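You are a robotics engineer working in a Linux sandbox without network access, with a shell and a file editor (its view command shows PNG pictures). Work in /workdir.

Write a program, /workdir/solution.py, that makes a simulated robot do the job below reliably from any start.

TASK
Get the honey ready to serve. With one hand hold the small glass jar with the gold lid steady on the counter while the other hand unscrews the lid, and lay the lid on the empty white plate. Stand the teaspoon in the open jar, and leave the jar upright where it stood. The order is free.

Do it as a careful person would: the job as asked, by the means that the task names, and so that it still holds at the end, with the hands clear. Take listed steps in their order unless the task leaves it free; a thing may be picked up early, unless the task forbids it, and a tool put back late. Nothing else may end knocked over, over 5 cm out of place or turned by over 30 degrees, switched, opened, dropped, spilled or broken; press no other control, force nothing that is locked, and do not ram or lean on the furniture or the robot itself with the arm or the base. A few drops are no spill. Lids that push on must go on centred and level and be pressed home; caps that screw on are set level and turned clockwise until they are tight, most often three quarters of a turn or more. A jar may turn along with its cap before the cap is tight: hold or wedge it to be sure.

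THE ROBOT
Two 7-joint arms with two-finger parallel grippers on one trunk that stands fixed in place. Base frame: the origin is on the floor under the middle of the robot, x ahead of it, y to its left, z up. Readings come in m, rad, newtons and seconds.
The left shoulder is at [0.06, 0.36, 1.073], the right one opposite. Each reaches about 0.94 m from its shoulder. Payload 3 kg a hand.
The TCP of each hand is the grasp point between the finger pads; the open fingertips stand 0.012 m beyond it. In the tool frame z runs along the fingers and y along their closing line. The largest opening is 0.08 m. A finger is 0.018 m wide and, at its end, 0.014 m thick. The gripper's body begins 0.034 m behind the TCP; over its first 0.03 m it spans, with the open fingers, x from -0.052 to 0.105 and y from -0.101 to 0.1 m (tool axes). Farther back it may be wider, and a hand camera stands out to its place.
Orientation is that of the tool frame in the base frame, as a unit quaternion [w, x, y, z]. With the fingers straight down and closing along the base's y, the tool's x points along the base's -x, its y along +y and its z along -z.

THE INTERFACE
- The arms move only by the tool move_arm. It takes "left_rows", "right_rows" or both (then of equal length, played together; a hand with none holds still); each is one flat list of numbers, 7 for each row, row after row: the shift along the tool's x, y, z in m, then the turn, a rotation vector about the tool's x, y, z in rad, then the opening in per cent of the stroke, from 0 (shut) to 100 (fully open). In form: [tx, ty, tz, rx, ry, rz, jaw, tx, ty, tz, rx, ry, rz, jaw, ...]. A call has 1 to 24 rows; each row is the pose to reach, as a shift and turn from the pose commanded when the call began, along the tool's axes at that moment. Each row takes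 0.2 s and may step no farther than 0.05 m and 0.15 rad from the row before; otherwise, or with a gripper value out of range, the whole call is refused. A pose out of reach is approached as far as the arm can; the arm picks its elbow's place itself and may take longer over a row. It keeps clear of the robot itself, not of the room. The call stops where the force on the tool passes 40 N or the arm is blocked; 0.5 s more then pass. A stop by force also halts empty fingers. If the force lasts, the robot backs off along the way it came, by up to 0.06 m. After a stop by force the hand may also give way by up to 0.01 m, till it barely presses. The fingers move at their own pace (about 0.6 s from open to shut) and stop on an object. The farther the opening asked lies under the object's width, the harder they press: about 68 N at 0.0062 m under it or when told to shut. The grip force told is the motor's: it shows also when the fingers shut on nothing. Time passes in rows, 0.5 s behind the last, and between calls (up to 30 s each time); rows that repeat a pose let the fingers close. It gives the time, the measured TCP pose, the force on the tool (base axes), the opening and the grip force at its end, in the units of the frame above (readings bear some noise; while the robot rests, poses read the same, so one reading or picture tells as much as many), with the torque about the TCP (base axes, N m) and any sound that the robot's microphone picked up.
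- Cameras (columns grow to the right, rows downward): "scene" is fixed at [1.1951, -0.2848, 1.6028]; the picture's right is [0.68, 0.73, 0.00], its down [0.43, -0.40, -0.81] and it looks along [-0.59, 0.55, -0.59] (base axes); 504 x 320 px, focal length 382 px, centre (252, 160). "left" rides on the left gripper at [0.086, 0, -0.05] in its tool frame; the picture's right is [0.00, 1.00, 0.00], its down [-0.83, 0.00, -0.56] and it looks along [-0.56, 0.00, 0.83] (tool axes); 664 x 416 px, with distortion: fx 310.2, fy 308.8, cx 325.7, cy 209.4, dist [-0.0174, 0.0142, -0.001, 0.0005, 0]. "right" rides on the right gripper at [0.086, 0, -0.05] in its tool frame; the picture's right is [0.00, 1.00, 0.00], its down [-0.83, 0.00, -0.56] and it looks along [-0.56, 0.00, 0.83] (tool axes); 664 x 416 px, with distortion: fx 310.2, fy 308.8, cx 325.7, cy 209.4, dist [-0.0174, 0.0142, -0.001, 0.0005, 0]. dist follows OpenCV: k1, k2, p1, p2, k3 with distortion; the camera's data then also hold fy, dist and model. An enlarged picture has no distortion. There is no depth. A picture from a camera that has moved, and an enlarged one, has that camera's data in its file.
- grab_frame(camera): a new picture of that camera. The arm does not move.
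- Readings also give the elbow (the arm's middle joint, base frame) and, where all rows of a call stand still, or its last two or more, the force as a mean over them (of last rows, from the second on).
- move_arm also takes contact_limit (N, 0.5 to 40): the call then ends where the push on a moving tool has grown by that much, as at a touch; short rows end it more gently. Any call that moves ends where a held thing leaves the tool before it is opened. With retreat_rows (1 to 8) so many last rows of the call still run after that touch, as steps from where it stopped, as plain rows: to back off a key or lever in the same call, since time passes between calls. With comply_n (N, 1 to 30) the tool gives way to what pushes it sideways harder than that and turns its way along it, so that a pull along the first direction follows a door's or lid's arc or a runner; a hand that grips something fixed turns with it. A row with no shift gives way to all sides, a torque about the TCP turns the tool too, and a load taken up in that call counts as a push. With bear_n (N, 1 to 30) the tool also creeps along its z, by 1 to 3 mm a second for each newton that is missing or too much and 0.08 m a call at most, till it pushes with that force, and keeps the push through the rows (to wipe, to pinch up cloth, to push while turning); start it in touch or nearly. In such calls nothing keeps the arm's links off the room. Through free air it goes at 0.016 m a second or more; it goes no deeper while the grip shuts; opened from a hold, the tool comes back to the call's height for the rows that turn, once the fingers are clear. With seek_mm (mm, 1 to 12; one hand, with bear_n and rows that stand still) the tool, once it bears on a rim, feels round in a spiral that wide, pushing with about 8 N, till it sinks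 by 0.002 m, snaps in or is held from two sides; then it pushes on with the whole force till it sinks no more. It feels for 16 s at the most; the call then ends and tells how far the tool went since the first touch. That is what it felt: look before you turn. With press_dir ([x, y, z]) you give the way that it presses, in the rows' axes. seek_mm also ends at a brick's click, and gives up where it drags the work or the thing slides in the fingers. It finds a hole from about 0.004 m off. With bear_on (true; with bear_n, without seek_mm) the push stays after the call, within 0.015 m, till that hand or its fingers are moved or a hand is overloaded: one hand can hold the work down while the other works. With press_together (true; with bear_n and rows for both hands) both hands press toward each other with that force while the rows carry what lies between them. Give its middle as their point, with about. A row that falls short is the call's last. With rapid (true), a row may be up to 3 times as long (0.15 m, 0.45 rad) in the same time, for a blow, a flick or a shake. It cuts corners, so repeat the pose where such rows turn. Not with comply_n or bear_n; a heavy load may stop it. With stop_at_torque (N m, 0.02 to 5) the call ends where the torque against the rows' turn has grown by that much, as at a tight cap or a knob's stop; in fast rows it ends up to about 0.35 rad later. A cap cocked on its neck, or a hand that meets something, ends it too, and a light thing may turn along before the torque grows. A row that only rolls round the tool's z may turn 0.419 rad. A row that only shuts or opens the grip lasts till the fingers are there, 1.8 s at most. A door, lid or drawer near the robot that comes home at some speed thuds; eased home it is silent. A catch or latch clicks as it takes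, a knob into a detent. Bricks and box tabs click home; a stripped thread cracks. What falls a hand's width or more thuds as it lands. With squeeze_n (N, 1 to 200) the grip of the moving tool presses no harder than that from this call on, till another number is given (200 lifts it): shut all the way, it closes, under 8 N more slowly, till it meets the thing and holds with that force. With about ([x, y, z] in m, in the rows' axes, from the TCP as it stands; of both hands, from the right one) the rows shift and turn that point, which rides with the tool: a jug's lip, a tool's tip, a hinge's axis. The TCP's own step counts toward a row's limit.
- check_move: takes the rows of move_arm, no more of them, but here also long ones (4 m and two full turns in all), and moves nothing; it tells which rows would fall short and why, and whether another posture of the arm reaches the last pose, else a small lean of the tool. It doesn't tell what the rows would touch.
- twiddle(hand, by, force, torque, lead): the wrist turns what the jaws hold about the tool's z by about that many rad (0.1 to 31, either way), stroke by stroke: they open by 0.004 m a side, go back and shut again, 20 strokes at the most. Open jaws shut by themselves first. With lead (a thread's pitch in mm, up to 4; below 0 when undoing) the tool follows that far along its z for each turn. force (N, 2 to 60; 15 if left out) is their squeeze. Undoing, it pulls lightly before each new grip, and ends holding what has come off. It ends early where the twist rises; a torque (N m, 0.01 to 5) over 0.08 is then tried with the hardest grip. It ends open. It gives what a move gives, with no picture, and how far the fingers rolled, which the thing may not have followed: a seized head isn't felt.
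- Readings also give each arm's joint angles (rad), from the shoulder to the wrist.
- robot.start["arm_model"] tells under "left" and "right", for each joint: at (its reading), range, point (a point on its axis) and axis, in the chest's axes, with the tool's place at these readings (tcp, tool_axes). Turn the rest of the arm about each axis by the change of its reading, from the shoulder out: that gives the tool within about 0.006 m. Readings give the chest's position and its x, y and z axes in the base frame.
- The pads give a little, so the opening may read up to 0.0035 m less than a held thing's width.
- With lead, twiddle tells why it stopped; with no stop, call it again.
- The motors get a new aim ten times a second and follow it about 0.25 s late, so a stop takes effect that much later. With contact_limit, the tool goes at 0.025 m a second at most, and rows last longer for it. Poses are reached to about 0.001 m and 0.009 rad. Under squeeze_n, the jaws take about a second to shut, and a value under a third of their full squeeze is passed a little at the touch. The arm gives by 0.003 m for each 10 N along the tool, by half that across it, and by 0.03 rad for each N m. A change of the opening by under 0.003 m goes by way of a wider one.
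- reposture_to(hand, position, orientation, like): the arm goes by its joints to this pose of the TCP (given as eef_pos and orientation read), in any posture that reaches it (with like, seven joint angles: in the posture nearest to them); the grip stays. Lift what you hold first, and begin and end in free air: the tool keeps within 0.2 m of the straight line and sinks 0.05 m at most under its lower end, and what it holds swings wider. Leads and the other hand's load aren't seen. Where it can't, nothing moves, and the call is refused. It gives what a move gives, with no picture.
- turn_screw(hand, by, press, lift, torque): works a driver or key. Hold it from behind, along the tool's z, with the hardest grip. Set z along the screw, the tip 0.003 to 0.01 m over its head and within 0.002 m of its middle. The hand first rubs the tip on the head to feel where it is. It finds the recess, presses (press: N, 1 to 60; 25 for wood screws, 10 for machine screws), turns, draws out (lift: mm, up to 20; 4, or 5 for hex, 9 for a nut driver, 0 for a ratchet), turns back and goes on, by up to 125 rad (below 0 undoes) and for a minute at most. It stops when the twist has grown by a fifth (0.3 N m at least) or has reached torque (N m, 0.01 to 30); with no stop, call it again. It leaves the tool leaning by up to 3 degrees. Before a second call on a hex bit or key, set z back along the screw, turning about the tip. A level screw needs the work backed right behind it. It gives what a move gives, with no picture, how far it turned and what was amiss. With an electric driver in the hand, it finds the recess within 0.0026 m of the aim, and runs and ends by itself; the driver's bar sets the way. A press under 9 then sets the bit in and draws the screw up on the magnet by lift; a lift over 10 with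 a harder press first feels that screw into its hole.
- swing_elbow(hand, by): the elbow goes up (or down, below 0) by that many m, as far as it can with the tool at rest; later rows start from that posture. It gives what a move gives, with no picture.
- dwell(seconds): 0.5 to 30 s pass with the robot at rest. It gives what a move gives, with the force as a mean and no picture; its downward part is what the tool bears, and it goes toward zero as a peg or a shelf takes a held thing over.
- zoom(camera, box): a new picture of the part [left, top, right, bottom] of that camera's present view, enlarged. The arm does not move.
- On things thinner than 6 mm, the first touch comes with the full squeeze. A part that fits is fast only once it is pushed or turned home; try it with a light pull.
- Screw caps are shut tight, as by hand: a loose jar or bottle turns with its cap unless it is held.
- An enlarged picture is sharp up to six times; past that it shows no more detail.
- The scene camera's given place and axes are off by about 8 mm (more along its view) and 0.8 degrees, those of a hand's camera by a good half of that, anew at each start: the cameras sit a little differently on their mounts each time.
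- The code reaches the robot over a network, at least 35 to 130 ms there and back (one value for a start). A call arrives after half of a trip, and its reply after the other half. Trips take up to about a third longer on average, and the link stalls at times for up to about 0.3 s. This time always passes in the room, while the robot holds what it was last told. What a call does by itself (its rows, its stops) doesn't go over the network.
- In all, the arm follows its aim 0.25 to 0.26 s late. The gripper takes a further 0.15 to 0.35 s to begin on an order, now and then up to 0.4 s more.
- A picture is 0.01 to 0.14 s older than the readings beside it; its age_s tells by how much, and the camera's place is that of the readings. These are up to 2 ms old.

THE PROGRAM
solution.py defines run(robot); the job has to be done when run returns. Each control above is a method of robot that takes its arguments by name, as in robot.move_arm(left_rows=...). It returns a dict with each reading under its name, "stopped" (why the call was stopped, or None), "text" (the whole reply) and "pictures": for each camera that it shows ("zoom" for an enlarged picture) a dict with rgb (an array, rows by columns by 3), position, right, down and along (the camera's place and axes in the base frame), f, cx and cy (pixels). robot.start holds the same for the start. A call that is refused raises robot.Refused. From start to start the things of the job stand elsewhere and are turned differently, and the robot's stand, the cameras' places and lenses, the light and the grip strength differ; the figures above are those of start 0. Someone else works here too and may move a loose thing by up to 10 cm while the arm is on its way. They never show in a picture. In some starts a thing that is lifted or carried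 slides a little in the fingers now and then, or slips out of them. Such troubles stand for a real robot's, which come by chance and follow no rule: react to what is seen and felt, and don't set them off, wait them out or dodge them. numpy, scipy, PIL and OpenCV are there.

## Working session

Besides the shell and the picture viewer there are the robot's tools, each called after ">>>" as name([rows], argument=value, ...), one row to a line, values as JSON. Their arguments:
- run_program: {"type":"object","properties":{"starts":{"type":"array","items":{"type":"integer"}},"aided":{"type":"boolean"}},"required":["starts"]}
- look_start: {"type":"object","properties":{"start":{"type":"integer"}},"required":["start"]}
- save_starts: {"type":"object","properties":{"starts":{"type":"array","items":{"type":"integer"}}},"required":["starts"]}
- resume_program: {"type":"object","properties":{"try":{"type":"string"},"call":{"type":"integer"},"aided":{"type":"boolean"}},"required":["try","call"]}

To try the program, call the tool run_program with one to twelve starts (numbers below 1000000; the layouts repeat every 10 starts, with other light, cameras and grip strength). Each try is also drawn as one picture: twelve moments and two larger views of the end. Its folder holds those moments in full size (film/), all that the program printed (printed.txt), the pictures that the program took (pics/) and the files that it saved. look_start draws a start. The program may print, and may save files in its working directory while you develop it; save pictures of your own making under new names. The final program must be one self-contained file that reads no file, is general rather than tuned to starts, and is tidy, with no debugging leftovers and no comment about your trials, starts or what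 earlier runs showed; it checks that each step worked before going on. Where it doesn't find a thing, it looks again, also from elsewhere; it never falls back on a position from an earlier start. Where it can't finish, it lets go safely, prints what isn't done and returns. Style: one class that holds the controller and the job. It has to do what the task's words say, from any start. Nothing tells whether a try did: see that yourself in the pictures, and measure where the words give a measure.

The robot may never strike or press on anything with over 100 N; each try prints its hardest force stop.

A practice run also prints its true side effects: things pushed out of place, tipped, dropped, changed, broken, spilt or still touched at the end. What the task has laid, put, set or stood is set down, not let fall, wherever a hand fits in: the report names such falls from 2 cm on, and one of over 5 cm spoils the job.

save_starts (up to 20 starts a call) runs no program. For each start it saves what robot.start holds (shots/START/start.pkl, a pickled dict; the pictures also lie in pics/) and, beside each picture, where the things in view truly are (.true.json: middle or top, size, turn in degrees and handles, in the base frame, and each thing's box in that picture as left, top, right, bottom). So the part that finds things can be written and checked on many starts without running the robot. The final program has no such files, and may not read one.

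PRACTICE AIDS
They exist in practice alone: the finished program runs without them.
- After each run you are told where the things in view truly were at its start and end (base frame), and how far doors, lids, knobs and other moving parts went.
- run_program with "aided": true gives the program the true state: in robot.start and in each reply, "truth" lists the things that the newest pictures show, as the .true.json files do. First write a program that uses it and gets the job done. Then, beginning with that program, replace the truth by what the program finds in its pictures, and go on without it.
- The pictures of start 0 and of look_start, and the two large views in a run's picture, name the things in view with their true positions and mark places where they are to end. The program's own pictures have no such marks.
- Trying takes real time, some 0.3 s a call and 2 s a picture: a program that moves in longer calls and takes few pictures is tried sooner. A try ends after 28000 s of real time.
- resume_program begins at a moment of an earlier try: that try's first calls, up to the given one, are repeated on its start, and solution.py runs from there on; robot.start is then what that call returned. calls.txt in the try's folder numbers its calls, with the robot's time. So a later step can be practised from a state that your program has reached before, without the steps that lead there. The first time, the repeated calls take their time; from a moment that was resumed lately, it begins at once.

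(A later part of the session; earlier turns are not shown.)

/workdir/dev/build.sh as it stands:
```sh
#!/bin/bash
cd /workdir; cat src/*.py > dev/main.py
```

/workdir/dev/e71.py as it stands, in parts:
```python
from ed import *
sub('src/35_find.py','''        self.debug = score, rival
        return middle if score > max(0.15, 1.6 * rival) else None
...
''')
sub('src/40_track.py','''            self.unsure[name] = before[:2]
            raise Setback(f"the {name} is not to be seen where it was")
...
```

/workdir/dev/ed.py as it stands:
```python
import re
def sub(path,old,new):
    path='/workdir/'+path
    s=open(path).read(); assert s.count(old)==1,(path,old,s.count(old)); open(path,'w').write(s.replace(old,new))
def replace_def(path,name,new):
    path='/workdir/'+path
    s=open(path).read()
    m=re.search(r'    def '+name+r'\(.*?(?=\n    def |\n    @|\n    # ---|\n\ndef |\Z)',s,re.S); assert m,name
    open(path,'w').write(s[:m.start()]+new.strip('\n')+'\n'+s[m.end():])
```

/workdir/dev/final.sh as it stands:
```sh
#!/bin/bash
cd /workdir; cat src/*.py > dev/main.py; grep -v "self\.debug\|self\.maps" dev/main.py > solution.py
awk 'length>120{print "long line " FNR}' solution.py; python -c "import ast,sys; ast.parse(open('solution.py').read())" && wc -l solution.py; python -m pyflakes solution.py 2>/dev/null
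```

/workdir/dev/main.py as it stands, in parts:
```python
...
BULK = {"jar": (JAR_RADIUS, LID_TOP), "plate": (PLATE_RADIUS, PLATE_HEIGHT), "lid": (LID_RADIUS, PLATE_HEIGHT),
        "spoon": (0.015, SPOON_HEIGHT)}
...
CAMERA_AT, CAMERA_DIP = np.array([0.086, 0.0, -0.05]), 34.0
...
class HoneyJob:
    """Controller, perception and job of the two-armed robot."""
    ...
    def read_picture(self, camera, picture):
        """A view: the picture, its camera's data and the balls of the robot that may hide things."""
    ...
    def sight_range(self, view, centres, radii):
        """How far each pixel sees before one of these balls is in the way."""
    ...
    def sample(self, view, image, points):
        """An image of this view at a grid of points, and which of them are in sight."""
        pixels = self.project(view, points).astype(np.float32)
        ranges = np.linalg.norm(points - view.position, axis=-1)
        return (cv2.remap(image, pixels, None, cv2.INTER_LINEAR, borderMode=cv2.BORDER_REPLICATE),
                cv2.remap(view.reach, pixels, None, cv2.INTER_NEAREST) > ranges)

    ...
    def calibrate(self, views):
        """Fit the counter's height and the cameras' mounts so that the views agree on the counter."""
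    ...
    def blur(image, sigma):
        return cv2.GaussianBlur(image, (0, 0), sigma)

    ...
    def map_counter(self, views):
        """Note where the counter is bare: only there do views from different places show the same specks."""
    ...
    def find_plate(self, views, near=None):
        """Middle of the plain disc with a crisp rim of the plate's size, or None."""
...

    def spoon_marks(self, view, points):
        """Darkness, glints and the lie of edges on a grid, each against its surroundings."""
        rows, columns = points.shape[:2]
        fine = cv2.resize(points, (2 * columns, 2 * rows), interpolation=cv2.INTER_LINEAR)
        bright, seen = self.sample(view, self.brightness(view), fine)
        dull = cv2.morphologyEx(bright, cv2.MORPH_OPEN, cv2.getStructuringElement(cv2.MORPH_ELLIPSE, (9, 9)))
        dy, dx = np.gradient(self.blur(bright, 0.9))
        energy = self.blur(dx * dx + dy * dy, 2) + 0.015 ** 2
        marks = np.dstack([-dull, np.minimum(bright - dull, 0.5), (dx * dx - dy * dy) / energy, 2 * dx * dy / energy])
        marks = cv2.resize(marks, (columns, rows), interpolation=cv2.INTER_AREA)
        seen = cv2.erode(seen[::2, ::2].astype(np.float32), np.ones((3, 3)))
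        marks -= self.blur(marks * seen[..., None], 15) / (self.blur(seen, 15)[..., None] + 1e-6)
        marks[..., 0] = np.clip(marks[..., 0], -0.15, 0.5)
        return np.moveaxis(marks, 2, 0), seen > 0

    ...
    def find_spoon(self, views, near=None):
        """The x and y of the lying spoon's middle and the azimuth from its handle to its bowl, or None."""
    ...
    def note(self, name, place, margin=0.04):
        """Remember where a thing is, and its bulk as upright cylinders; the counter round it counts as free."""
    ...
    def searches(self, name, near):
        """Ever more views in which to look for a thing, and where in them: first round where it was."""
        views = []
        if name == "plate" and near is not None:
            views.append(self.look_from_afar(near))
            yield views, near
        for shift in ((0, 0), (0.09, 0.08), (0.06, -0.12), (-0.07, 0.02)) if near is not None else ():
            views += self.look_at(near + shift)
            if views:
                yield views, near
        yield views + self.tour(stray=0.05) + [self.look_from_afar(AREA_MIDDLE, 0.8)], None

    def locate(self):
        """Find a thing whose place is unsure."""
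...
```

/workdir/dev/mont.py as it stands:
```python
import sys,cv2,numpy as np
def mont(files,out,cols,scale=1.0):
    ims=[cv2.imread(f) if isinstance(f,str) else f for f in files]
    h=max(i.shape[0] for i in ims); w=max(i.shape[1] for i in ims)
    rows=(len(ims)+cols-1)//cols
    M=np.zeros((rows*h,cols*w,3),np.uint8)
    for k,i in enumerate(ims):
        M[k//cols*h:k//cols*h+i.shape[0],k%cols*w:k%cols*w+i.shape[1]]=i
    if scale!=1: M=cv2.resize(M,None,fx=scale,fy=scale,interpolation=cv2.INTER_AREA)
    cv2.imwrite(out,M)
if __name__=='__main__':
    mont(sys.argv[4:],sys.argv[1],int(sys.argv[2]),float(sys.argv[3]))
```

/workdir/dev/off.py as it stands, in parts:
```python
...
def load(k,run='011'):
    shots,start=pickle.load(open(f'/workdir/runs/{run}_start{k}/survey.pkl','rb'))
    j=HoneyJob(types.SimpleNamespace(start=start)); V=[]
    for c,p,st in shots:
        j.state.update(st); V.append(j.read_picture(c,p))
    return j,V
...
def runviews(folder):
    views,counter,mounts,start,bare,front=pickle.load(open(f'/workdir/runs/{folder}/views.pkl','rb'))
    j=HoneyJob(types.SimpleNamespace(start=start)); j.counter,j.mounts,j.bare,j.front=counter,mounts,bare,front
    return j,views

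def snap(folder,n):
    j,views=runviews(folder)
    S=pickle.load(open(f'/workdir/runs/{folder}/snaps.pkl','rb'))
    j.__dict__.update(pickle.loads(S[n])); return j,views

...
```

View /tmp/r.png

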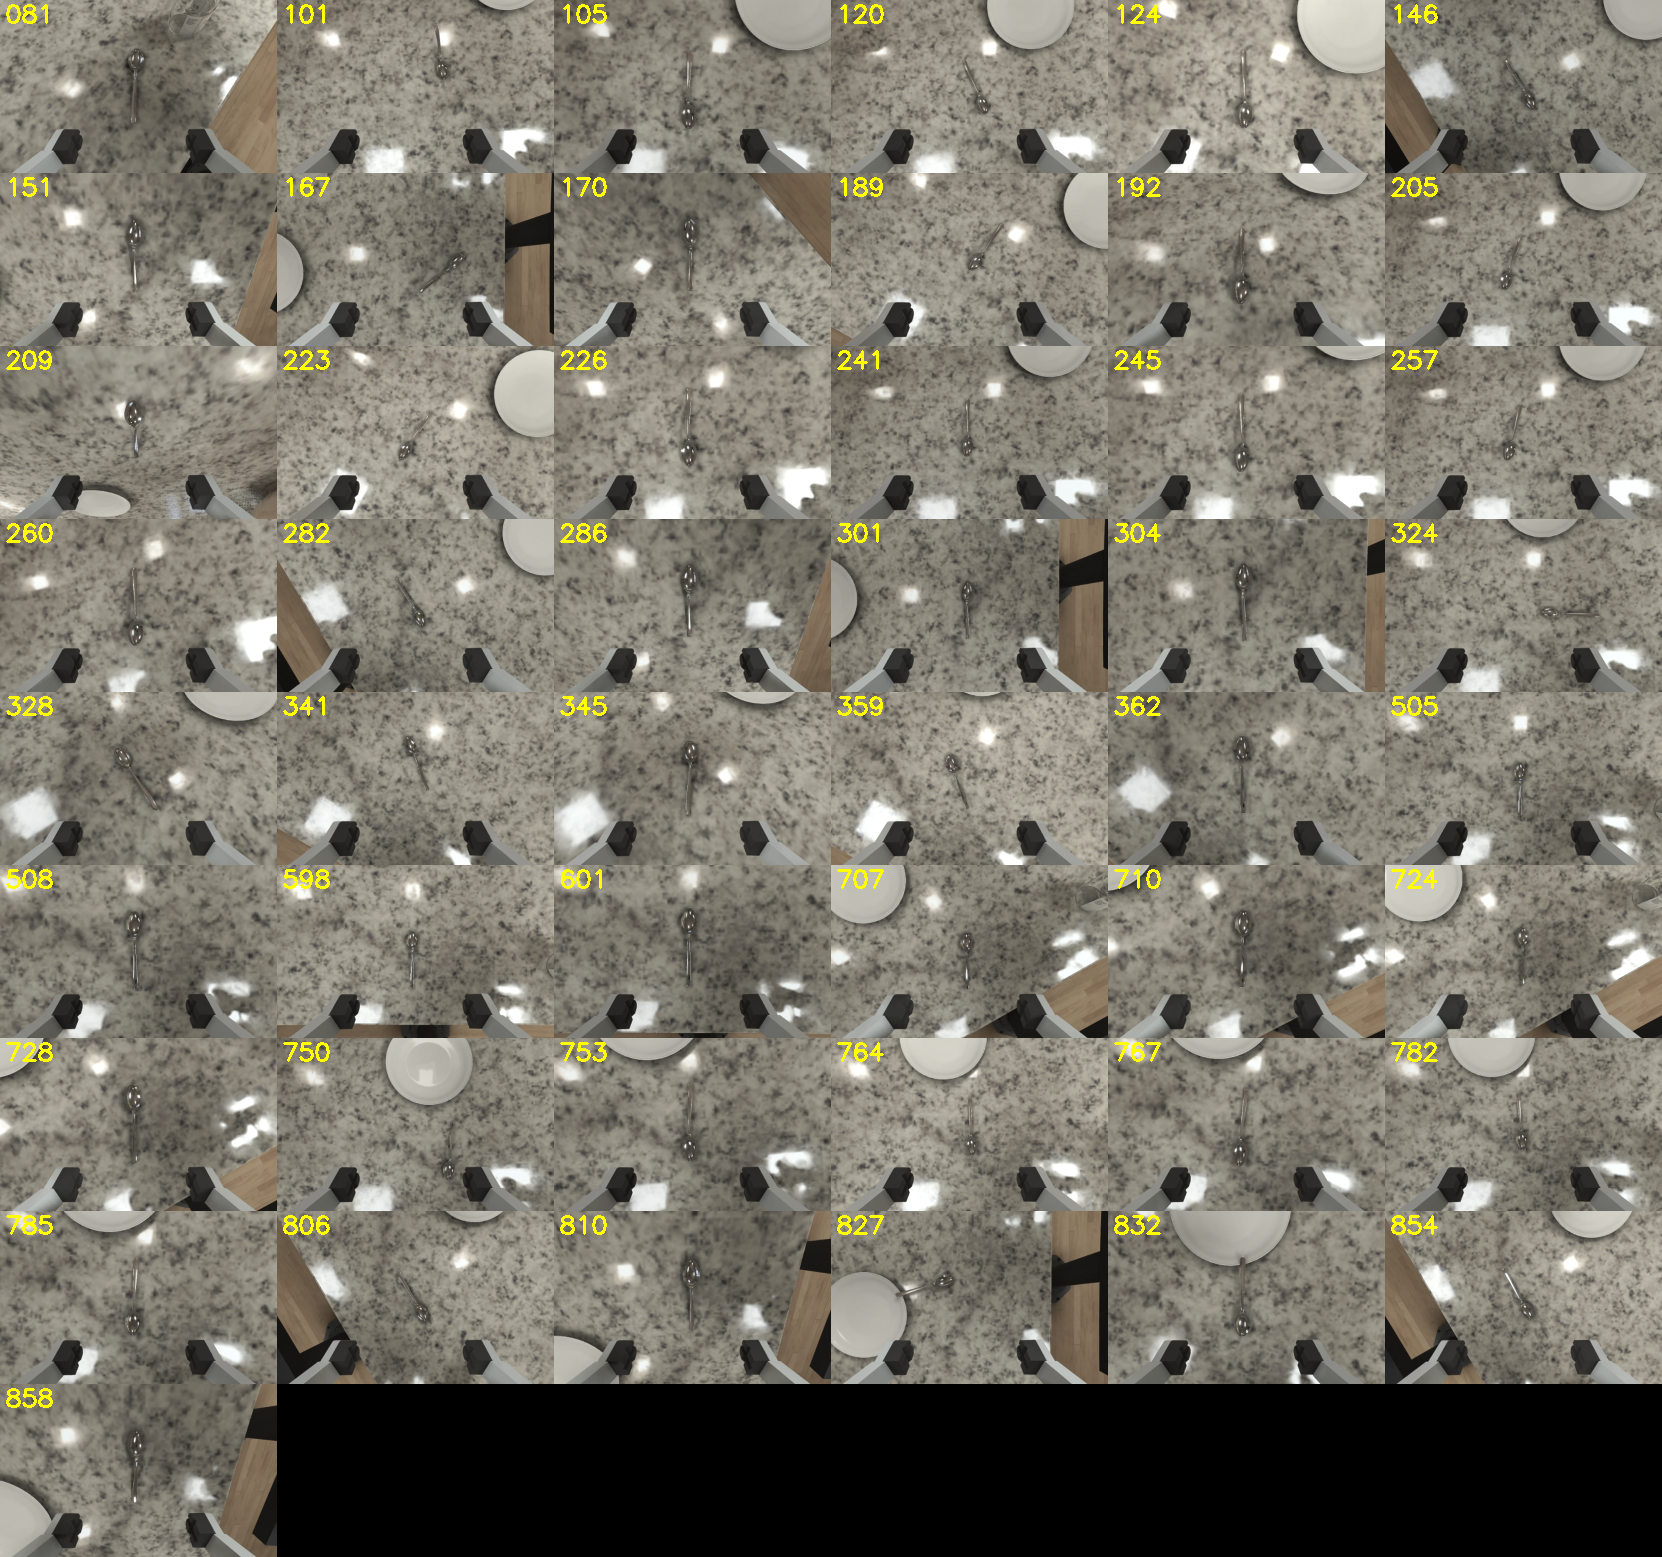

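```bash
cd /workdir; cat > dev/t80.py <<'EOF'
import glob,re,numpy as np
for f in sorted(glob.glob('runs/0[5-7]*/log.txt')):
    L=open(f).read().split('\n'); spoon=None; last=None; seen=set()
    for i,l in enumerate(L):
        m=re.search(r'TRUTH teaspoon \[(.*?)\] (\S+) (\S+)',l)
        if m: spoon=np.array(m[1].split(),float); sn=l.split()[0]
        m=re.search(r'(move_arm|reposture_to) (\w+) (\{.*?\}) p \[(.*?)\].* w (\S+)',l)
        if m: prev=last; last=(np.array(m[4].split(),float),float(m[5]),m[1],m[3])
        m=re.search(r'SETBACK (\w+) the spoon has slipped',l)
        if m and l.split()[0] not in seen:
            seen.add(l.split()[0])
            print(f[5:-8],l.split()[0],m[1],'w',prev[1],'->',last[1],last[2],'tcp h %.3f'%(last[0][2]-.925),'spoon h %.3f'%(spoon[2]-.925),'dist %.3f'%np.linalg.norm(spoon-last[0]),sn)
EOF
python dev/t80.py
```

```text
051_start62 [296 put_away w 0.0067 -> 0.0 move_arm tcp h 0.100 spoon h 0.007 dist 0.094 [296
051_start62 [313 pick_spoon w 0.0077 -> 0.0 move_arm tcp h 0.075 spoon h 0.007 dist 0.077 [313
051_start62 [357 put_away w 0.0075 -> 0.0 move_arm tcp h 0.017 spoon h 0.007 dist 0.050 [357
051_start62 [400 put_away w 0.008 -> 0.0 move_arm tcp h 0.033 spoon h 0.007 dist 0.050 [400
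051_start62 [440 pick_spoon w 0.0077 -> 0.0 move_arm tcp h 0.075 spoon h 0.007 dist 0.080 [440
051_start62 [503 put_away w 0.0081 -> 0.0 move_arm tcp h 0.060 spoon h 0.007 dist 0.064 [503
051_start62 [564 pick_spoon w 0.0064 -> 0.0 move_arm tcp h 0.069 spoon h 0.008 dist 0.082 [564
051_start62 [694 put_away w 0.0081 -> 0.0002 move_arm tcp h 0.061 spoon h 0.008 dist 0.061 [694
051_start62 [760 put_away w 0.0083 -> 0.0001 move_arm tcp h 0.060 spoon h 0.008 dist 0.057 [760
052_start48 [111 stand_spoon w 0.0079 -> 0.0004 reposture_to tcp h 0.098 spoon h 0.007 dist 0.101 [111
052_start48 [130 stand_spoon w 0.0076 -> 0.0 reposture_to tcp h 0.132 spoon h 0.008 dist 0.129 [130
053_start53 [140 pick_spoon w 0.0073 -> 0.0012 move_arm tcp h 0.075 spoon h 0.066 dist 0.050 [140
053_start54 [111 stand_spoon w 0.0082 -> 0.0 reposture_to tcp h 0.139 spoon h 0.007 dist 0.133 [111
053_start54 [129 pick_spoon w 0.0073 -> 0.0 move_arm tcp h 0.073 spoon h 0.007 dist 0.076 [129
053_start54 [147 stand_spoon w 0.0067 -> 0.0001 reposture_to tcp h 0.141 spoon h 0.008 dist 0.141 [147
053_start54 [164 pick_spoon w 0.0081 -> 0.0 move_arm tcp h 0.075 spoon h 0.008 dist 0.074 [164
053_start54 [193 stand_spoon w 0.0079 -> 0.0 move_arm tcp h 0.143 spoon h 0.072 dist 0.073 [193
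053_start57 [117 aim_spoon w 0.0799 -> 0.0 move_arm tcp h 0.232 spoon h 0.007 dist 0.234 [115
053_start58 [118 stand_spoon w 0.0076 -> 0.0001 reposture_to tcp h 0.193 spoon h 0.007 dist 0.229 [118
055_start62 [70 pick_spoon w 0.0072 -> 0.0 move_arm tcp h 0.075 spoon h 0.007 dist 0.074 [70
055_start62 [93 pick_spoon w 0.0063 -> 0.0001 move_arm tcp h 0.075 spoon h 0.007 dist 0.076 [93
055_start62 [116 pick_spoon w 0.0067 -> 0.0001 move_arm tcp h 0.075 spoon h 0.007 dist 0.069 [116
055_start62 [141 swing_plate w 0.0067 -> 0.0 reposture_to tcp h 0.129 spoon h 0.008 dist 0.127 [141
055_start62 [180 swing_plate w 0.0067 -> 0.0003 reposture_to tcp h 0.218 spoon h 0.008 dist 0.214 [180
055_start62 [237 swing_plate w 0.0066 -> 0.0001 reposture_to tcp h 0.122 spoon h 0.007 dist 0.124 [237
055_start82 [200 put_away w 0.0055 -> 0.0 move_arm tcp h 0.059 spoon h 0.007 dist 0.052 [200
056_start112 [92 swing_plate w 0.0075 -> 0.0 reposture_to tcp h 0.129 spoon h 0.007 dist 0.122 [92
056_start112 [124 put_away w 0.0068 -> 0.0 reposture_to tcp h 0.164 spoon h 0.008 dist 0.165 [124
056_start112 [146 pick_spoon w 0.0084 -> 0.0009 move_arm tcp h 0.074 spoon h 0.008 dist 0.079 [146
056_start112 [466 put_away w 0.0082 -> 0.0004 reposture_to tcp h 0.159 spoon h 0.008 dist 0.183 [466
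056_start112 [528 pick_spoon w 0.0086 -> 0.0009 move_arm tcp h 0.076 spoon h 0.008 dist 0.076 [528
056_start112 [674 swing_plate w 0.0084 -> 0.0007 reposture_to tcp h 0.183 spoon h 0.007 dist 0.196 [674
056_start112 [732 pick_spoon w 0.0084 -> 0.0008 move_arm tcp h 0.075 spoon h 0.008 dist 0.076 [732
056_start112 [755 pick_spoon w 0.0081 -> 0.0005 move_arm tcp h 0.077 spoon h 0.008 dist 0.078 [755
056_start112 [861 pick_spoon w 0.0083 -> 0.0005 move_arm tcp h 0.075 spoon h 0.008 dist 0.080 [861
056_start112 [885 swing_plate w 0.0083 -> 0.0002 reposture_to tcp h 0.312 spoon h 0.011 dist 0.319 [885
056_start62 [95 pick_spoon w 0.0071 -> 0.0001 move_arm tcp h 0.076 spoon h 0.007 dist 0.075 [95
056_start62 [119 pick_spoon w 0.0065 -> 0.0001 move_arm tcp h 0.074 spoon h 0.008 dist 0.091 [119
056_start62 [166 swing_plate w 0.0059 -> 0.0005 reposture_to tcp h 0.157 spoon h 0.008 dist 0.183 [166
056_start82 [136 put_away w 0.0063 -> 0.0 reposture_to tcp h 0.158 spoon h 0.015 dist 0.145 [136
056_start82 [161 swing_plate w 0.0067 -> 0.0014 reposture_to tcp h 0.254 spoon h 0.227 dist 0.046 [161
057_start112 [104 pick_spoon w 0.0059 -> 0.0 move_arm tcp h 0.038 spoon h 0.007 dist 0.061 [104
057_start112 [128 swing_plate w 0.0068 -> 0.0 reposture_to tcp h 0.111 spoon h 0.007 dist 0.108 [128
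057_start112 [151 pick_spoon w 0.0071 -> 0.0 move_arm tcp h 0.075 spoon h 0.007 dist 0.080 [151
057_start112 [171 swing_plate w 0.0067 -> 0.0 reposture_to tcp h 0.224 spoon h 0.007 dist 0.222 [171
057_start112 [188 pick_spoon w 0.0072 -> 0.0 move_arm tcp h 0.075 spoon h 0.007 dist 0.077 [188
057_start112 [207 swing_plate w 0.007 -> 0.0002 reposture_to tcp h 0.205 spoon h 0.158 dist 0.051 [207
057_start112 [240 swing_plate w 0.007 -> 0.0003 reposture_to tcp h 0.157 spoon h 0.007 dist 0.159 [240
057_start112 [289 swing_plate w 0.0067 -> 0.0 reposture_to tcp h 0.176 spoon h 0.007 dist 0.181 [289
057_start112 [426 swing_plate w 0.007 -> 0.0 reposture_to tcp h 0.120 spoon h 0.007 dist 0.133 [426
057_start122 [74 swing_plate w 0.0072 -> 0.0 reposture_to tcp h 0.222 spoon h 0.007 dist 0.244 [74
057_start82 [319 swing_plate w 0.0074 -> 0.0 reposture_to tcp h 0.147 spoon h 0.008 dist 0.145 [319
057_start82 [388 put_away w 0.0064 -> 0.0 reposture_to tcp h 0.158 spoon h 0.007 dist 0.161 [388
057_start82 [418 put_away w 0.0061 -> 0.0007 reposture_to tcp h 0.089 spoon h 0.059 dist 0.045 [418
057_start82 [435 pick_spoon w 0.007 -> 0.0 move_arm tcp h 0.075 spoon h 0.007 dist 0.073 [435
057_start82 [466 put_away w 0.0064 -> 0.0 reposture_to tcp h 0.159 spoon h 0.009 dist 0.157 [466
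057_start82 [484 swing_plate w 0.0066 -> 0.0005 reposture_to tcp h 0.120 spoon h 0.085 dist 0.050 [484
057_start82 [552 pick_spoon w 0.0074 -> 0.0002 move_arm tcp h 0.075 spoon h 0.007 dist 0.079 [552
057_start82 [571 swing_plate w 0.0073 -> 0.0 reposture_to tcp h 0.132 spoon h 0.007 dist 0.126 [571
057_start82 [590 swing_plate w 0.0067 -> 0.0 reposture_to tcp h 0.143 spoon h 0.010 dist 0.201 [590
057_start82 [646 put_away w 0.0056 -> 0.0001 reposture_to tcp h 0.150 spoon h 0.007 dist 0.167 [646
059_start122 [80 swing_plate w 0.0071 -> 0.0 move_arm tcp h 0.103 spoon h 0.007 dist 0.114 [80
059_start122 [115 swing_plate w 0.0071 -> 0.0 reposture_to tcp h 0.188 spoon h 0.007 dist 0.184 [115
059_start142 [72 pick_spoon w 0.0074 -> 0.0002 move_arm tcp h 0.075 spoon h 0.007 dist 0.078 [72
059_start142 [234 pick_spoon w 0.0067 -> 0.0001 move_arm tcp h 0.074 spoon h 0.007 dist 0.080 [234
059_start142 [254 swing_plate w 0.0065 -> 0.0 reposture_to tcp h 0.127 spoon h 0.007 dist 0.129 [254
059_start142 [278 swing_plate w 0.0063 -> 0.0 reposture_to tcp h 0.166 spoon h 0.007 dist 0.173 [278
059_start142 [341 swing_plate w 0.0065 -> 0.0 reposture_to tcp h 0.134 spoon h 0.005 dist 0.156 [341
059_start142 [380 swing_plate w 0.0067 -> 0.0001 reposture_to tcp h 0.184 spoon h 0.008 dist 0.213 [380
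069_start132 [104 swing_plate w 0.0073 -> 0.0 move_arm tcp h 0.076 spoon h 0.015 dist 0.080 [104
069_start407 [107 stand_spoon w 0.0077 -> 0.0 reposture_to tcp h 0.183 spoon h 0.011 dist 0.184 [107
069_start407 [140 stand_spoon w 0.0075 -> 0.001 reposture_to tcp h 0.164 spoon h 0.116 dist 0.049 [140
070_start410 [110 stand_spoon w 0.0073 -> 0.0002 reposture_to tcp h 0.132 spoon h 0.010 dist 0.124 [110
070_start410 [145 stand_spoon w 0.0063 -> 0.0017 move_arm tcp h 0.143 spoon h 0.101 dist 0.044 [145
070_start412 [107 swing_plate w 0.0 -> 0.0 move_arm tcp h 0.095 spoon h 0.019 dist 0.095 [103
070_start413 [107 lift_spoon w 0.0071 -> 0.0 move_arm tcp h 0.075 spoon h 0.007 dist 0.077 [107
070_start415 [108 lift_spoon w 0.0079 -> 0.0002 move_arm tcp h 0.030 spoon h 0.007 dist 0.103 [108
070_start418 [111 stand_spoon w 0.0067 -> 0.0001 reposture_to tcp h 0.163 spoon h 0.008 dist 0.199 [111
071_start411 [164 lift_spoon w 0.0071 -> 0.0 move_arm tcp h 0.031 spoon h 0.007 dist 0.085 [164
```

```bash
cd /workdir; python - <<'EOF'
import glob,os,json
d='runs/072_start302/'
P=sorted([p for p in glob.glob(d+'pics/*.png') if not os.path.basename(p).startswith('000')],key=lambda p:int(os.path.basename(p).split('_')[0]))
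C=[l.split() for l in open(d+'calls.txt')]
G=[c for c in C if c[3] in('grab_frame','zoom')]
print(len(P),len(G))
m={g[0]:p for g,p in zip(G,P)}
out=[]
for c in C:
    if 835<int(c[0])<1062:
        s=c[3][0] if c[3] in ('move_arm','reposture_to','dwell') else ''
        if c[0] in m:
            j=json.load(open(m[c[0]][:-3]+'json')); s='\n[%s %ss %s %s] '%(c[0],c[1],os.path.basename(m[c[0]])[:-4],j['position'])
        out.append(s)
print(''.join(out))
EOF
grep -n "def room_at" -A8 src/*.py; grep -n "def whole_arm" -A10 src/*.py
```

```text
225 225
mrrd
[840 1528.6s 892_left [0.8818, 0.2584, 1.245]] rd
[843 1532.7s 895_left [0.9723, 0.3393, 1.2449]] rd
[846 1536.4s 898_left [0.9422, 0.1386, 1.2446]] rrd
[850 1542.8s 902_left [0.8127, 0.2773, 1.2451]] rd
[853 1548.3s 905_left [0.584, 0.4588, 1.2851]] rd
[856 1551.0s 908_left [0.5396, 0.3443, 1.3242]] rrd
[860 1555.3s 912_left [0.8522, 0.1206, 1.3248]] rrd
[864 1559.5s 916_left [0.5669, 0.0877, 1.3248]] rrrd
[869 1567.7s 921_right [0.5812, -0.4175, 1.2846]] rd
[872 1570.4s 924_right [0.596, -0.3479, 1.3243]] rd
[875 1574.0s 927_right [0.8441, -0.1955, 1.3237]] rrd
[879 1578.7s 931_right [0.5159, -0.0808, 1.324]] d
[881 1579.8s 933_scene [0.4906, -1.0447, 1.5805]] 
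[882 1579.9s 934_zoom [0.4906, -1.0447, 1.5805]] rrrd
[887 1594.8s 939_right [0.7195, -0.3488, 1.1766]] md
[890 1597.7s 942_right [0.7205, -0.351, 1.0873]] mmmrrd
[897 1612.5s 949_left [0.6791, -0.2385, 1.1957]] mmmmmmmmmmmmmmmmmmmmmmmmmmmmmmmmmmmmrrrd
[938 1694.2s 991_left [0.9823, 0.1863, 1.1758]] mmmmmmmmmrd
[950 1716.2s 1003_right [0.682, -0.2428, 1.2446]] rd
[953 1718.7s 1006_left [0.9424, 0.2008, 1.2453]] rrrrd
[959 1726.1s 1012_left [0.8532, 0.1952, 1.1671]] mmmmmmmmd
[969 1746.6s 1022_scene [0.4906, -1.0447, 1.5805]] 
[970 1746.7s 1023_zoom [0.4906, -1.0447, 1.5805]] rd
[973 1749.6s 1026_left [0.9325, 0.1946, 1.1905]] rrrrrrmmmmmmmrd
[989 1794.8s 1042_right [0.8138, -0.5308, 1.2445]] rmmmmmmmrd
[1000 1831.6s 1053_right [0.8887, -0.5136, 1.2441]] rd
[1003 1835.3s 1056_right [0.9019, -0.3889, 1.2326]] rd
[1006 1839.8s 1060_right [0.8727, -0.5883, 1.2325]] rd
[1009 1844.1s 1063_right [0.8195, -0.4938, 1.2444]] rrrd
[1014 1854.4s 1068_left [0.6134, 0.4813, 1.2851]] rd
[1017 1857.1s 1071_left [0.5721, 0.2859, 1.3245]] rd
[1020 1860.5s 1074_left [0.786, 0.1485, 1.3244]] rd
[1023 1863.4s 1077_left [0.5133, 0.0743, 1.3243]] rrrd
[1028 1870.8s 1082_right [0.5882, -0.4544, 1.2844]] rd
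[1031 1873.4s 1085_right [0.5364, -0.3503, 1.3241]] rrd
[1035 1877.6s 1089_right [0.8409, -0.1271, 1.324]] rrd
[1039 1881.8s 1093_right [0.5446, -0.1115, 1.3238]] d
[1041 1882.9s 1095_scene [0.4906, -1.0447, 1.5805]] 
[1042 1882.9s 1096_zoom [0.4906, -1.0447, 1.5805]] rrrrd
[1048 1899.8s 1102_left [0.9432, 0.2698, 1.1556]] mmmmmmmmmrrrr
src/10_kin.py:102:    def room_at(self, points):
src/10_kin.py-103-        """Level distance of points from the nearest part of the counter that is not known to be free."""
src/10_kin.py-104-        cells = np.clip(np.rint((points[..., :2] - AREA_CORNER) / MAP_CELL), 0, np.array(self.room.shape[::-1]) - 1)
src/10_kin.py-105-        return self.room[cells[..., 1].astype(int), cells[..., 0].astype(int)]
src/10_kin.py-106-
src/10_kin.py-107-    def clearance(self, hand, joints, touching=(), jaw=None, other=None):
src/10_kin.py-108-        """Least gaps of the arm's links and of the hand to everything that is known.
src/10_kin.py-109-
src/10_kin.py-110-        The hand may touch what `touching` names. `other` is the other arm's
src/10_kin.py:87:    def whole_arm(self, hand, joints=None, with_hand=True):
src/10_kin.py-88-        """Centres and radii of all balls of an arm in one posture."""
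src/10_kin.py-89-        parts = self.balls(hand, self.joints(hand) if joints is None else joints)[:1 + with_hand]
src/10_kin.py-90-        return np.vstack([centres[0] for centres, _ in parts]), np.concatenate([radii for _, radii in parts])
src/10_kin.py-91-
src/10_kin.py-92-    @staticmethod
src/10_kin.py-93-    def gap_to_posts(centres, radii, posts):
src/10_kin.py-94-        """Least gap of each set of balls to upright cylinders (x, y, radius, top)."""
src/10_kin.py-95-        if len(posts) == 0:
src/10_kin.py-96-            return np.ones(len(centres))
src/10_kin.py-97-        posts = np.array(posts)
```

```bash
cd /workdir/dev; cat > t81.py <<'EOF'
from off import *
import glob,os
d='/workdir/runs/072_start302/pics/'
def make():
    start=pickle.load(open('/workdir/shots/2/start.pkl','rb'))
    j=HoneyJob(types.SimpleNamespace(start=start))
    def view(n):
        p=glob.glob(d+'%03d_*.png'%n)[0]; pic=json.load(open(p[:-3]+'json')); pic['rgb']=cv2.imread(p)[...,::-1]
        cam=p.split('_')[-1][:-4]; cam='scene' if cam=='zoom' else cam
        v=j.read_picture(cam,pic)
        if cam!='scene':
            M=np.column_stack([(0,1,0),(-.829,0,-.559),(-.559,0,.829)]); tool=v.axes@M.T; place=v.position-tool@CAMERA_AT
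            F=np.array([place+tool@(0,s*(0.04+o),b) for s in(-1,1) for o,b in((0.006,0.004),(0.008,-0.01),(0.014,-0.024),(0.018,-0.038))])
            v.reach=j.sight_range(v,F,np.full(8,0.0135))
        return v
    S=[view(n) for n in (2,4,8,9,14,17,21,25,32,35,39,44)]
    if os.path.exists('/tmp/cal302.pkl'): j.counter,j.mounts,j.bare,j.front=pickle.load(open('/tmp/cal302.pkl','rb'))
    else:
        j.calibrate(S[:4]); j.calibrate(S); j.map_counter(S); pickle.dump((j.counter,j.mounts,j.bare,j.front),open('/tmp/cal302.pkl','wb'))
    for name,p in (('jar',(0.844,0.137)),('plate',(1.112,0.196)),('spoon',(0.677,-0.071,-54))): j.note(name,np.array(p),0.04+BULK[name][1])
    j.note('jar',np.array((0.68,-0.24))); j.note('plate',np.array((1.02,0.19))); del j.things['spoon']
    return j,view,S
if __name__=='__main__':
    j,view,S=make(); print(j.counter,j.front)
    r=j.find_spoon(S); print('survey',r,j.debug)
    V=[]
    for n in (892,895,898,902):
        V.append(view(n)); r=j.find_spoon(V,np.array((0.9,0.25))); print(n,r,j.debug)
    V+=[view(n) for n in (905,908,912,916,921,924,927,931,934)]
    r=j.find_spoon(V); print('all',r,j.debug)
    for n in (902,1006,1012,1102):
        r2=j.find_spoon([view(n)],np.array((0.95,0.24))); print(n,r2,j.debug)
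    if r is not None: j.note('spoon',r); del j.things['spoon']
    for n in (1042,1053):
        r2=j.find_spoon([view(n)],np.array((0.83,-0.54))); print(n,r2,j.debug)
    cv2.imwrite('/tmp/bare.png',cv2.resize(j.bare.astype(np.uint8)*255,None,fx=4,fy=4,interpolation=0))
EOF
time python t81.py
```

```text
0.9250189362843995 0.52
survey [  0.674  -0.068 308.   ] 3.1854991912841797
892 None 1.800228238105774
895 None 1.7264007329940796
898 None 1.6859992742538452
902 None 1.6859992742538452
all [ 0.828 -0.61   4.   ] 1.8021048307418823
902 [  0.894   0.268 338.   ] 2.9374539852142334
1006 [  0.884   0.26  353.   ] 4.202086448669434
1012 [  0.888   0.26  351.   ] 2.4971516132354736
1102 [  1.006   0.258 354.   ] 3.048863410949707
1042 [  0.914  -0.59  169.   ] 2.066856861114502
1053 None 1.8527549505233765
real	0m29.073s
user	0m32.676s
sys	0m1.206s
```

```bash
cd /workdir/dev; cp main.py main_072.py; cat > e75.py <<'EOF'
from ed import sub
sub('src/35_find.py', '''    def spoon_marks(self, view, points):
        """Darkness, glints and the lie of edges on a grid, each against its surroundings."""
''', '''    def colourless(self, view, points):
        """Which points of a grid show about the tint of the rest, as steel, china and stone do."""
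        colours, seen = self.sample(view, np.log(self.blur(view.rgb.astype(np.float32), 1.5) + 8), points)
        tints = self.blur(colours - colours.mean(axis=2, keepdims=True), 1.5)
        return np.linalg.norm(tints - tints[seen].sum(axis=0) / (seen.sum() + 1), axis=2) < 0.2

    def spoon_marks(self, view, points):
        """Darkness, glints and the lie of edges on a grid, each against its surroundings, and where they count."""
''')
sub('src/35_find.py', '''        seen = cv2.erode(seen[::2, ::2].astype(np.float32), np.ones((3, 3)))
''', '''        seen = cv2.erode(np.float32(seen[::2, ::2] & self.colourless(view, points)), np.ones((3, 3)))
''')
sub('src/40_track.py', '''            if views:
                yield views, near
        yield views''', '''            if views:
                yield views, near
            if len(views) > 1:
                yield views[-1:], near
        yield views''')
EOF
python e75.py; cd ..; sh dev/build.sh; cd dev; python t81.py
cat > t82.py <<'EOF'
from t81 import *
j,view,S=make()
Z=sorted(int(os.path.basename(p).split('_')[0]) for p in glob.glob(d+'*_zoom.png'))
near=np.array((1.112,0.196))
for n in Z:
    if 370<n<890:
        r=j.find_plate([view(n)],near); print(n,r,end=' | ')
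EOF
python t82.py; nproc
```

```text
0.9250189362843995 0.52
survey [  0.674  -0.068 308.   ] 3.1854991912841797
892 None 1.800228238105774
895 None 1.7264007329940796
898 None 1.6859992742538452
902 None 1.6859992742538452
all [ 1.07  0.19 89.  ] 1.5919617414474487
902 [  0.894   0.268 338.   ] 2.9374539852142334
1006 [  0.886   0.26  353.   ] 4.241619110107422
1012 [  0.888   0.26  351.   ] 2.626075506210327
1102 [  1.006   0.258 354.   ] 3.1631598472595215
1042 None 1.6114730834960938
1053 None 1.847905158996582
376 [1.112 0.196] | 380 [1.112 0.196] | 387 [1.098 0.184] | 393 [1.098 0.184] | 397 [1.098 0.184] | 404 [1.082 0.198] | 410 [1.082 0.198] | 414 [1.082 0.198] | 421 [1.078 0.192] | 428 [1.078 0.192] | 432 [1.078 0.192] | 439 [1.078 0.194] | 447 [1.078 0.194] | 451 [1.078 0.194] | 458 [1.074 0.206] | 464 [1.074 0.206] | 468 [1.074 0.206] | 475 [1.072 0.204] | 481 [1.072 0.204] | 485 [1.072 0.204] | 492 [1.072 0.2  ] | 523 [1.072 0.2  ] | 527 [1.072 0.2  ] | 534 [1.054 0.188] | 540 [1.054 0.188] | 544 [1.054 0.188] | 551 [1.03 0.2 ] | 557 [1.03 0.2 ] | 561 [1.03 0.2 ] | 568 [1.03 0.2 ] | 574 [1.03 0.2 ] | 578 [1.028 0.2  ] | 585 [1.028 0.2  ] | 615 [1.028 0.2  ] | 619 [1.028 0.2  ] | 626 [1.004 0.184] | 633 [1.004 0.184] | 637 [1.004 0.184] | 644 [0.99  0.196] | 650 [0.99  0.196] | 654 [0.99  0.196] | 661 [0.98  0.206] | 667 [0.98  0.206] | 671 [0.978 0.206] | 678 [0.978 0.206] | 684 [0.978 0.206] | 688 [0.978 0.206] | 695 [0.978 0.206] | 741 [0.978 0.206] | 873 [0.978 0.206] | 877 [0.978 0.206] | 884 [0.962 0.196] | 2
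```

```bash
cd /workdir/dev; cat > t83.py <<'EOF'
from off import *
import glob,os,main_072
cv2.setNumThreads(1)
part=int(sys.argv[1]); t0=time.time()
F=sorted(glob.glob('/workdir/runs/07[01]_*/views.pkl')+glob.glob('/workdir/runs/06[89]_*/views.pkl'),reverse=True)[part::2]
def both(j,V,near):
    j.spoon_marks=types.MethodType(main_072.HoneyJob.spoon_marks,j); a=j.find_spoon(V,near); sa=j.debug
    del j.spoon_marks; b=j.find_spoon(V,near); return a,sa,b,j.debug
for f in F:
    if time.time()-t0>420: break
    folder=f.split('/')[-2]; j,views=runviews(folder)
    S=pickle.load(open(f.replace('views.pkl','snaps.pkl'),'rb')); keys=sorted(S)
    def at(n):
        k=max(k for k in keys if k<=n); j.__dict__.update(pickle.loads(S[k]))
    cases=[]
    sv=[v for v in views if v[1] in('survey','tour') and v[0]<keys[2]+60 and v[0]<50]
    n=min(k for k in keys if 'spoon' in pickle.loads(S[k])['at'])
    sv=[v for v in views if v[0]<=n]
    cases.append((n,[v[2] for v in sv],None,sv[-1][3]))
    for v in views:
        if v[1]=='pick_spoon' and v[2].camera!='scene': cases.append((v[0],[v[2]],v[3]['teaspoon'][0][:2],v[3]))
    for n,V,near,T in cases[:4]:
        at(n); j.things.pop('spoon',None)
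        a,sa,b,sb=both(j,V,near); e=lambda r: None if r is None else round(1000*np.linalg.norm(r[:2]-T['teaspoon'][0][:2]))
        print(folder,n,len(V),'old %.2f'%sa,e(a),'new %.2f'%sb,e(b),'DIFF' if (a is None)!=(b is None) or (a is not None and np.abs(a-b).max()>0.0025) or abs(sa-sb)>0.15 else '',flush=True)
EOF
export OMP_NUM_THREADS=1 OPENBLAS_NUM_THREADS=1; (python t83.py 0 > /tmp/a0.txt 2>&1 & python t83.py 1 > /tmp/a1.txt 2>&1; wait); cat /tmp/a0.txt /tmp/a1.txt | wc -l; grep -h "DIFF\|Error\|None" /tmp/a0.txt /tmp/a1.txt; cat /tmp/a0.txt /tmp/a1.txt | awk '{print $8}' | sort -n | head -8 | tr '\n' ' '; cat /tmp/a0.txt /tmp/a1.txt | awk '{print $9}' | sort -n | tail -5 | tr '\n' ' '
```

```text
104
2.11 2.12 2.16 2.22 2.22 2.23 2.28 2.29 6 6 7 7 9 
```

```bash
cd /workdir; sh dev/final.sh; cp solution.py old/solution_073.py; rm -rf old/src_073; cp -r src old/src_073; diff old/solution_072.py solution.py
```

```text
1662 solution.py
687a688,693
>     def colourless(self, view, points):
>         """Which points of a grid show about the tint of the rest, as steel, china and stone do."""
>         colours, seen = self.sample(view, np.log(self.blur(view.rgb.astype(np.float32), 1.5) + 8), points)
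>         tints = self.blur(colours - colours.mean(axis=2, keepdims=True), 1.5)
>         return np.linalg.norm(tints - tints[seen].sum(axis=0) / (seen.sum() + 1), axis=2) < 0.2
> 
689c695
<         """Darkness, glints and the lie of edges on a grid, each against its surroundings."""
---
>         """Darkness, glints and the lie of edges on a grid, each against its surroundings, and where they count."""
698c704
<         seen = cv2.erode(seen[::2, ::2].astype(np.float32), np.ones((3, 3)))
---
>         seen = cv2.erode(np.float32(seen[::2, ::2] & self.colourless(view, points)), np.ones((3, 3)))
898a905,906
>             if len(views) > 1:
>                 yield views[-1:], near
```

>>> run_program(starts=[312,311,319,310,313,314,315,316,317,318])

```text
start 312: the program ran to its end; ended at 708 s after 441 calls; force stops 0; side effects: none; picture: runs/073_start312/film.png
truly, at the start (base frame, m): honey jar middle [0.844, 0.137, 0.973], turned -74.0 degrees; side plate middle [1.112, 0.196, 0.935], turned 111.0 degrees; teaspoon middle [0.677, -0.071, 0.932], turned -54.0 degrees; honey jar top [0.844, 0.137, 0.929], turned -74.0 degrees; lid middle [0.844, 0.137, 1.017], turned -74.0 degrees
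truly, at the end (base frame, m): honey jar middle [0.844, 0.137, 0.973], turned -75.0 degrees; side plate middle [1.088, 0.195, 0.935], turned 86.0 degrees; teaspoon middle [0.849, 0.138, 0.991], turned -112.0 degrees; honey jar top [0.844, 0.137, 0.929], turned -75.0 degrees
truly, parts that move: middle unit second drawer slides from 0 (shut) to 480 (open) mm: 0 at the start, 0 to 0 on the way, 0 at the end
Setback: the right hand has met something: stopped in row 7 (right hand): the force on the tool changed by as much as was asked; the commanded pose now lies on the row's line, as far along as the tool got
Setback: the spoon has turned too far in the fingers
The honey is ready to serve.

start 311: the program ran to its end; ended at 354 s after 197 calls; force stops 0; side effects: none; picture: runs/073_start311/film.png
truly, at the start (base frame, m): honey jar middle [0.809, 0.253, 0.973], turned 37.0 degrees; side plate middle [0.624, 0.606, 0.935], turned 6.0 degrees; teaspoon middle [0.568, -0.114, 0.932], turned -130.0 degrees; honey jar top [0.809, 0.253, 0.929], turned 37.0 degrees; lid middle [0.809, 0.253, 1.017], turned 37.0 degrees
truly, at the end (base frame, m): honey jar middle [0.811, 0.251, 0.973], turned 38.0 degrees; side plate middle [0.624, 0.606, 0.935], turned 6.0 degrees; teaspoon middle [0.809, 0.264, 0.996], turned -71.0 degrees; lid middle [0.625, 0.607, 0.938], turned -41.0 degrees
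The honey is ready to serve.

start 319: the program ran to its end; ended at 393 s after 206 calls; force stops 0; side effects: none; picture: runs/073_start319/film.png
truly, at the start (base frame, m): honey jar middle [0.925, 0.08, 0.973], turned 115.0 degrees; side plate middle [0.871, 0.436, 0.935], turned 157.0 degrees; teaspoon middle [0.723, 0.094, 0.932], turned -73.0 degrees; honey jar top [0.925, 0.08, 0.929], turned 115.0 degrees
truly, at the end (base frame, m): honey jar middle [0.92, 0.076, 0.973], turned 113.0 degrees; side plate middle [0.871, 0.436, 0.935], turned 157.0 degrees; teaspoon middle [0.922, 0.073, 0.991], turned 105.0 degrees; honey jar top [0.92, 0.076, 0.929], turned 113.0 degrees
truly, parts that move: middle unit top drawer slides from 0 (shut) to 480 (open) mm: 0 at the start, 0 to 0 on the way, 0 at the end
The honey is ready to serve.

start 310: the program ran to its end; ended at 258 s after 150 calls; force stops 0; side effects: none; picture: runs/073_start310/film.png
truly, at the start (base frame, m): honey jar middle [0.588, 0.189, 0.973], turned 48.0 degrees; side plate middle [0.951, 0.407, 0.935], turned -27.0 degrees; teaspoon middle [0.651, 0.026, 0.932], turned 31.0 degrees; honey jar top [0.588, 0.189, 0.929], turned 48.0 degrees; lid middle [0.588, 0.189, 1.017], turned 48.0 degrees
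truly, at the end (base frame, m): honey jar middle [0.59, 0.189, 0.973], turned 48.0 degrees; side plate middle [0.951, 0.407, 0.935], turned -27.0 degrees; honey jar top [0.59, 0.189, 0.929], turned 48.0 degrees
truly, parts that move: middle unit top drawer slides from 0 (shut) to 480 (open) mm: 0 at the start, 0 to 0 on the way, 0 at the end
The honey is ready to serve.

start 313: the program ran to its end; ended at 247 s after 143 calls; force stops 0; side effects: none; picture: runs/073_start313/film.png
truly, at the start (base frame, m): honey jar middle [0.602, 0.001, 0.973], turned 156.0 degrees; side plate middle [0.8, 0.338, 0.935], turned 130.0 degrees; teaspoon middle [0.671, -0.314, 0.932], turned -96.0 degrees; honey jar top [0.602, 0.001, 0.929], turned 156.0 degrees; lid middle [0.602, 0.001, 1.017], turned 156.0 degrees
truly, at the end (base frame, m): honey jar middle [0.603, 0.002, 0.973], turned 156.0 degrees; side plate middle [0.8, 0.338, 0.935], turned 130.0 degrees; teaspoon middle [0.603, 0.016, 0.996], turned -86.0 degrees; honey jar top [0.603, 0.002, 0.929], turned 156.0 degrees
truly, parts that move: middle unit top drawer slides from 0 (shut) to 480 (open) mm: 0 at the start, 0 to 0 on the way, 0 at the end
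The honey is ready to serve.

start 314: the program ran to its end; ended at 277 s after 154 calls; force stops 0; side effects: none; picture: runs/073_start314/film.png
truly, at the start (base frame, m): honey jar middle [0.575, -0.026, 0.973], turned 122.0 degrees; side plate middle [0.888, 0.338, 0.935], turned -109.0 degrees; teaspoon middle [0.869, -0.034, 0.932], turned 19.0 degrees; honey jar top [0.575, -0.026, 0.929], turned 122.0 degrees; lid middle [0.575, -0.026, 1.017], turned 122.0 degrees
truly, at the end (base frame, m): honey jar middle [0.574, -0.025, 0.973], turned 122.0 degrees; side plate middle [0.888, 0.338, 0.935], turned -109.0 degrees; teaspoon middle [0.579, -0.013, 0.996], turned -110.0 degrees; honey jar top [0.574, -0.025, 0.929], turned 122.0 degrees
truly, parts that move: middle unit top drawer slides from 0 (shut) to 480 (open) mm: 0 at the start, 0 to 0 on the way, 0 at the end
The honey is ready to serve.

start 315: the program ran to its end; ended at 245 s after 145 calls; force stops 0; side effects: none; picture: runs/073_start315/film.png
truly, at the start (base frame, m): honey jar middle [0.611, 0.183, 0.973], turned 85.0 degrees; side plate middle [0.754, 0.49, 0.935], turned -42.0 degrees; teaspoon middle [0.589, -0.058, 0.932], turned -158.0 degrees; honey jar top [0.611, 0.183, 0.929], turned 85.0 degrees; lid middle [0.611, 0.183, 1.017], turned 85.0 degrees
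truly, at the end (base frame, m): honey jar middle [0.612, 0.184, 0.973], turned 85.0 degrees; side plate middle [0.754, 0.49, 0.935], turned -42.0 degrees; honey jar top [0.612, 0.184, 0.929], turned 85.0 degrees
truly, parts that move: middle unit top drawer slides from 0 (shut) to 480 (open) mm: 0 at the start, 0 to 0 on the way, 0 at the end
The honey is ready to serve.

start 316: the program ran to its end; ended at 250 s after 150 calls; force stops 0; side effects: none; picture: runs/073_start316/film.png
truly, at the start (base frame, m): honey jar middle [0.57, -0.165, 0.973], turned -2.0 degrees; side plate middle [0.635, 0.213, 0.935], turned -86.0 degrees; teaspoon middle [0.76, -0.077, 0.932], turned 127.0 degrees; honey jar top [0.57, -0.165, 0.929], turned -2.0 degrees; lid middle [0.57, -0.165, 1.017], turned -2.0 degrees
truly, at the end (base frame, m): honey jar middle [0.57, -0.165, 0.973], turned -2.0 degrees; side plate middle [0.635, 0.213, 0.935], turned -86.0 degrees; teaspoon middle [0.57, -0.153, 0.996], turned -86.0 degrees; honey jar top [0.57, -0.165, 0.929], turned -2.0 degrees; lid middle [0.636, 0.214, 0.938], turned -102.0 degrees
truly, parts that move: middle unit top drawer slides from 0 (shut) to 480 (open) mm: 0 at the start, 0 to 0 on the way, 0 at the end
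The honey is ready to serve.

start 317: the program ran to its end; ended at 278 s after 161 calls; force stops 0; side effects: none; picture: runs/073_start317/film.png
truly, at the start (base frame, m): honey jar middle [0.615, 0.0, 0.973], turned 155.0 degrees; side plate middle [0.786, 0.384, 0.935], turned -151.0 degrees; teaspoon middle [0.801, -0.024, 0.932], turned -19.0 degrees; honey jar top [0.615, 0.0, 0.929], turned 155.0 degrees; lid middle [0.615, 0.0, 1.017], turned 155.0 degrees
truly, at the end (base frame, m): honey jar middle [0.617, 0.0, 0.973], turned 155.0 degrees; side plate middle [0.786, 0.384, 0.935], turned -151.0 degrees; teaspoon middle [0.616, 0.015, 0.997], turned -86.0 degrees; honey jar top [0.617, 0.0, 0.929], turned 155.0 degrees
The honey is ready to serve.

start 318: the program ran to its end; ended at 253 s after 144 calls; force stops 0; side effects: none; picture: runs/073_start318/film.png
truly, at the start (base frame, m): honey jar middle [0.732, 0.244, 0.973], turned -15.0 degrees; side plate middle [0.479, 0.44, 0.935], turned 63.0 degrees; teaspoon middle [0.472, -0.275, 0.932], turned 116.0 degrees; honey jar top [0.732, 0.244, 0.929], turned -15.0 degrees; lid middle [0.732, 0.244, 1.017], turned -15.0 degrees
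truly, at the end (base frame, m): honey jar middle [0.734, 0.245, 0.973], turned -16.0 degrees; side plate middle [0.479, 0.44, 0.935], turned 63.0 degrees; teaspoon middle [0.74, 0.256, 0.996], turned -113.0 degrees; honey jar top [0.734, 0.245, 0.929], turned -16.0 degrees; lid middle [0.48, 0.443, 0.938], turned -117.0 degrees
The honey is ready to serve.
```

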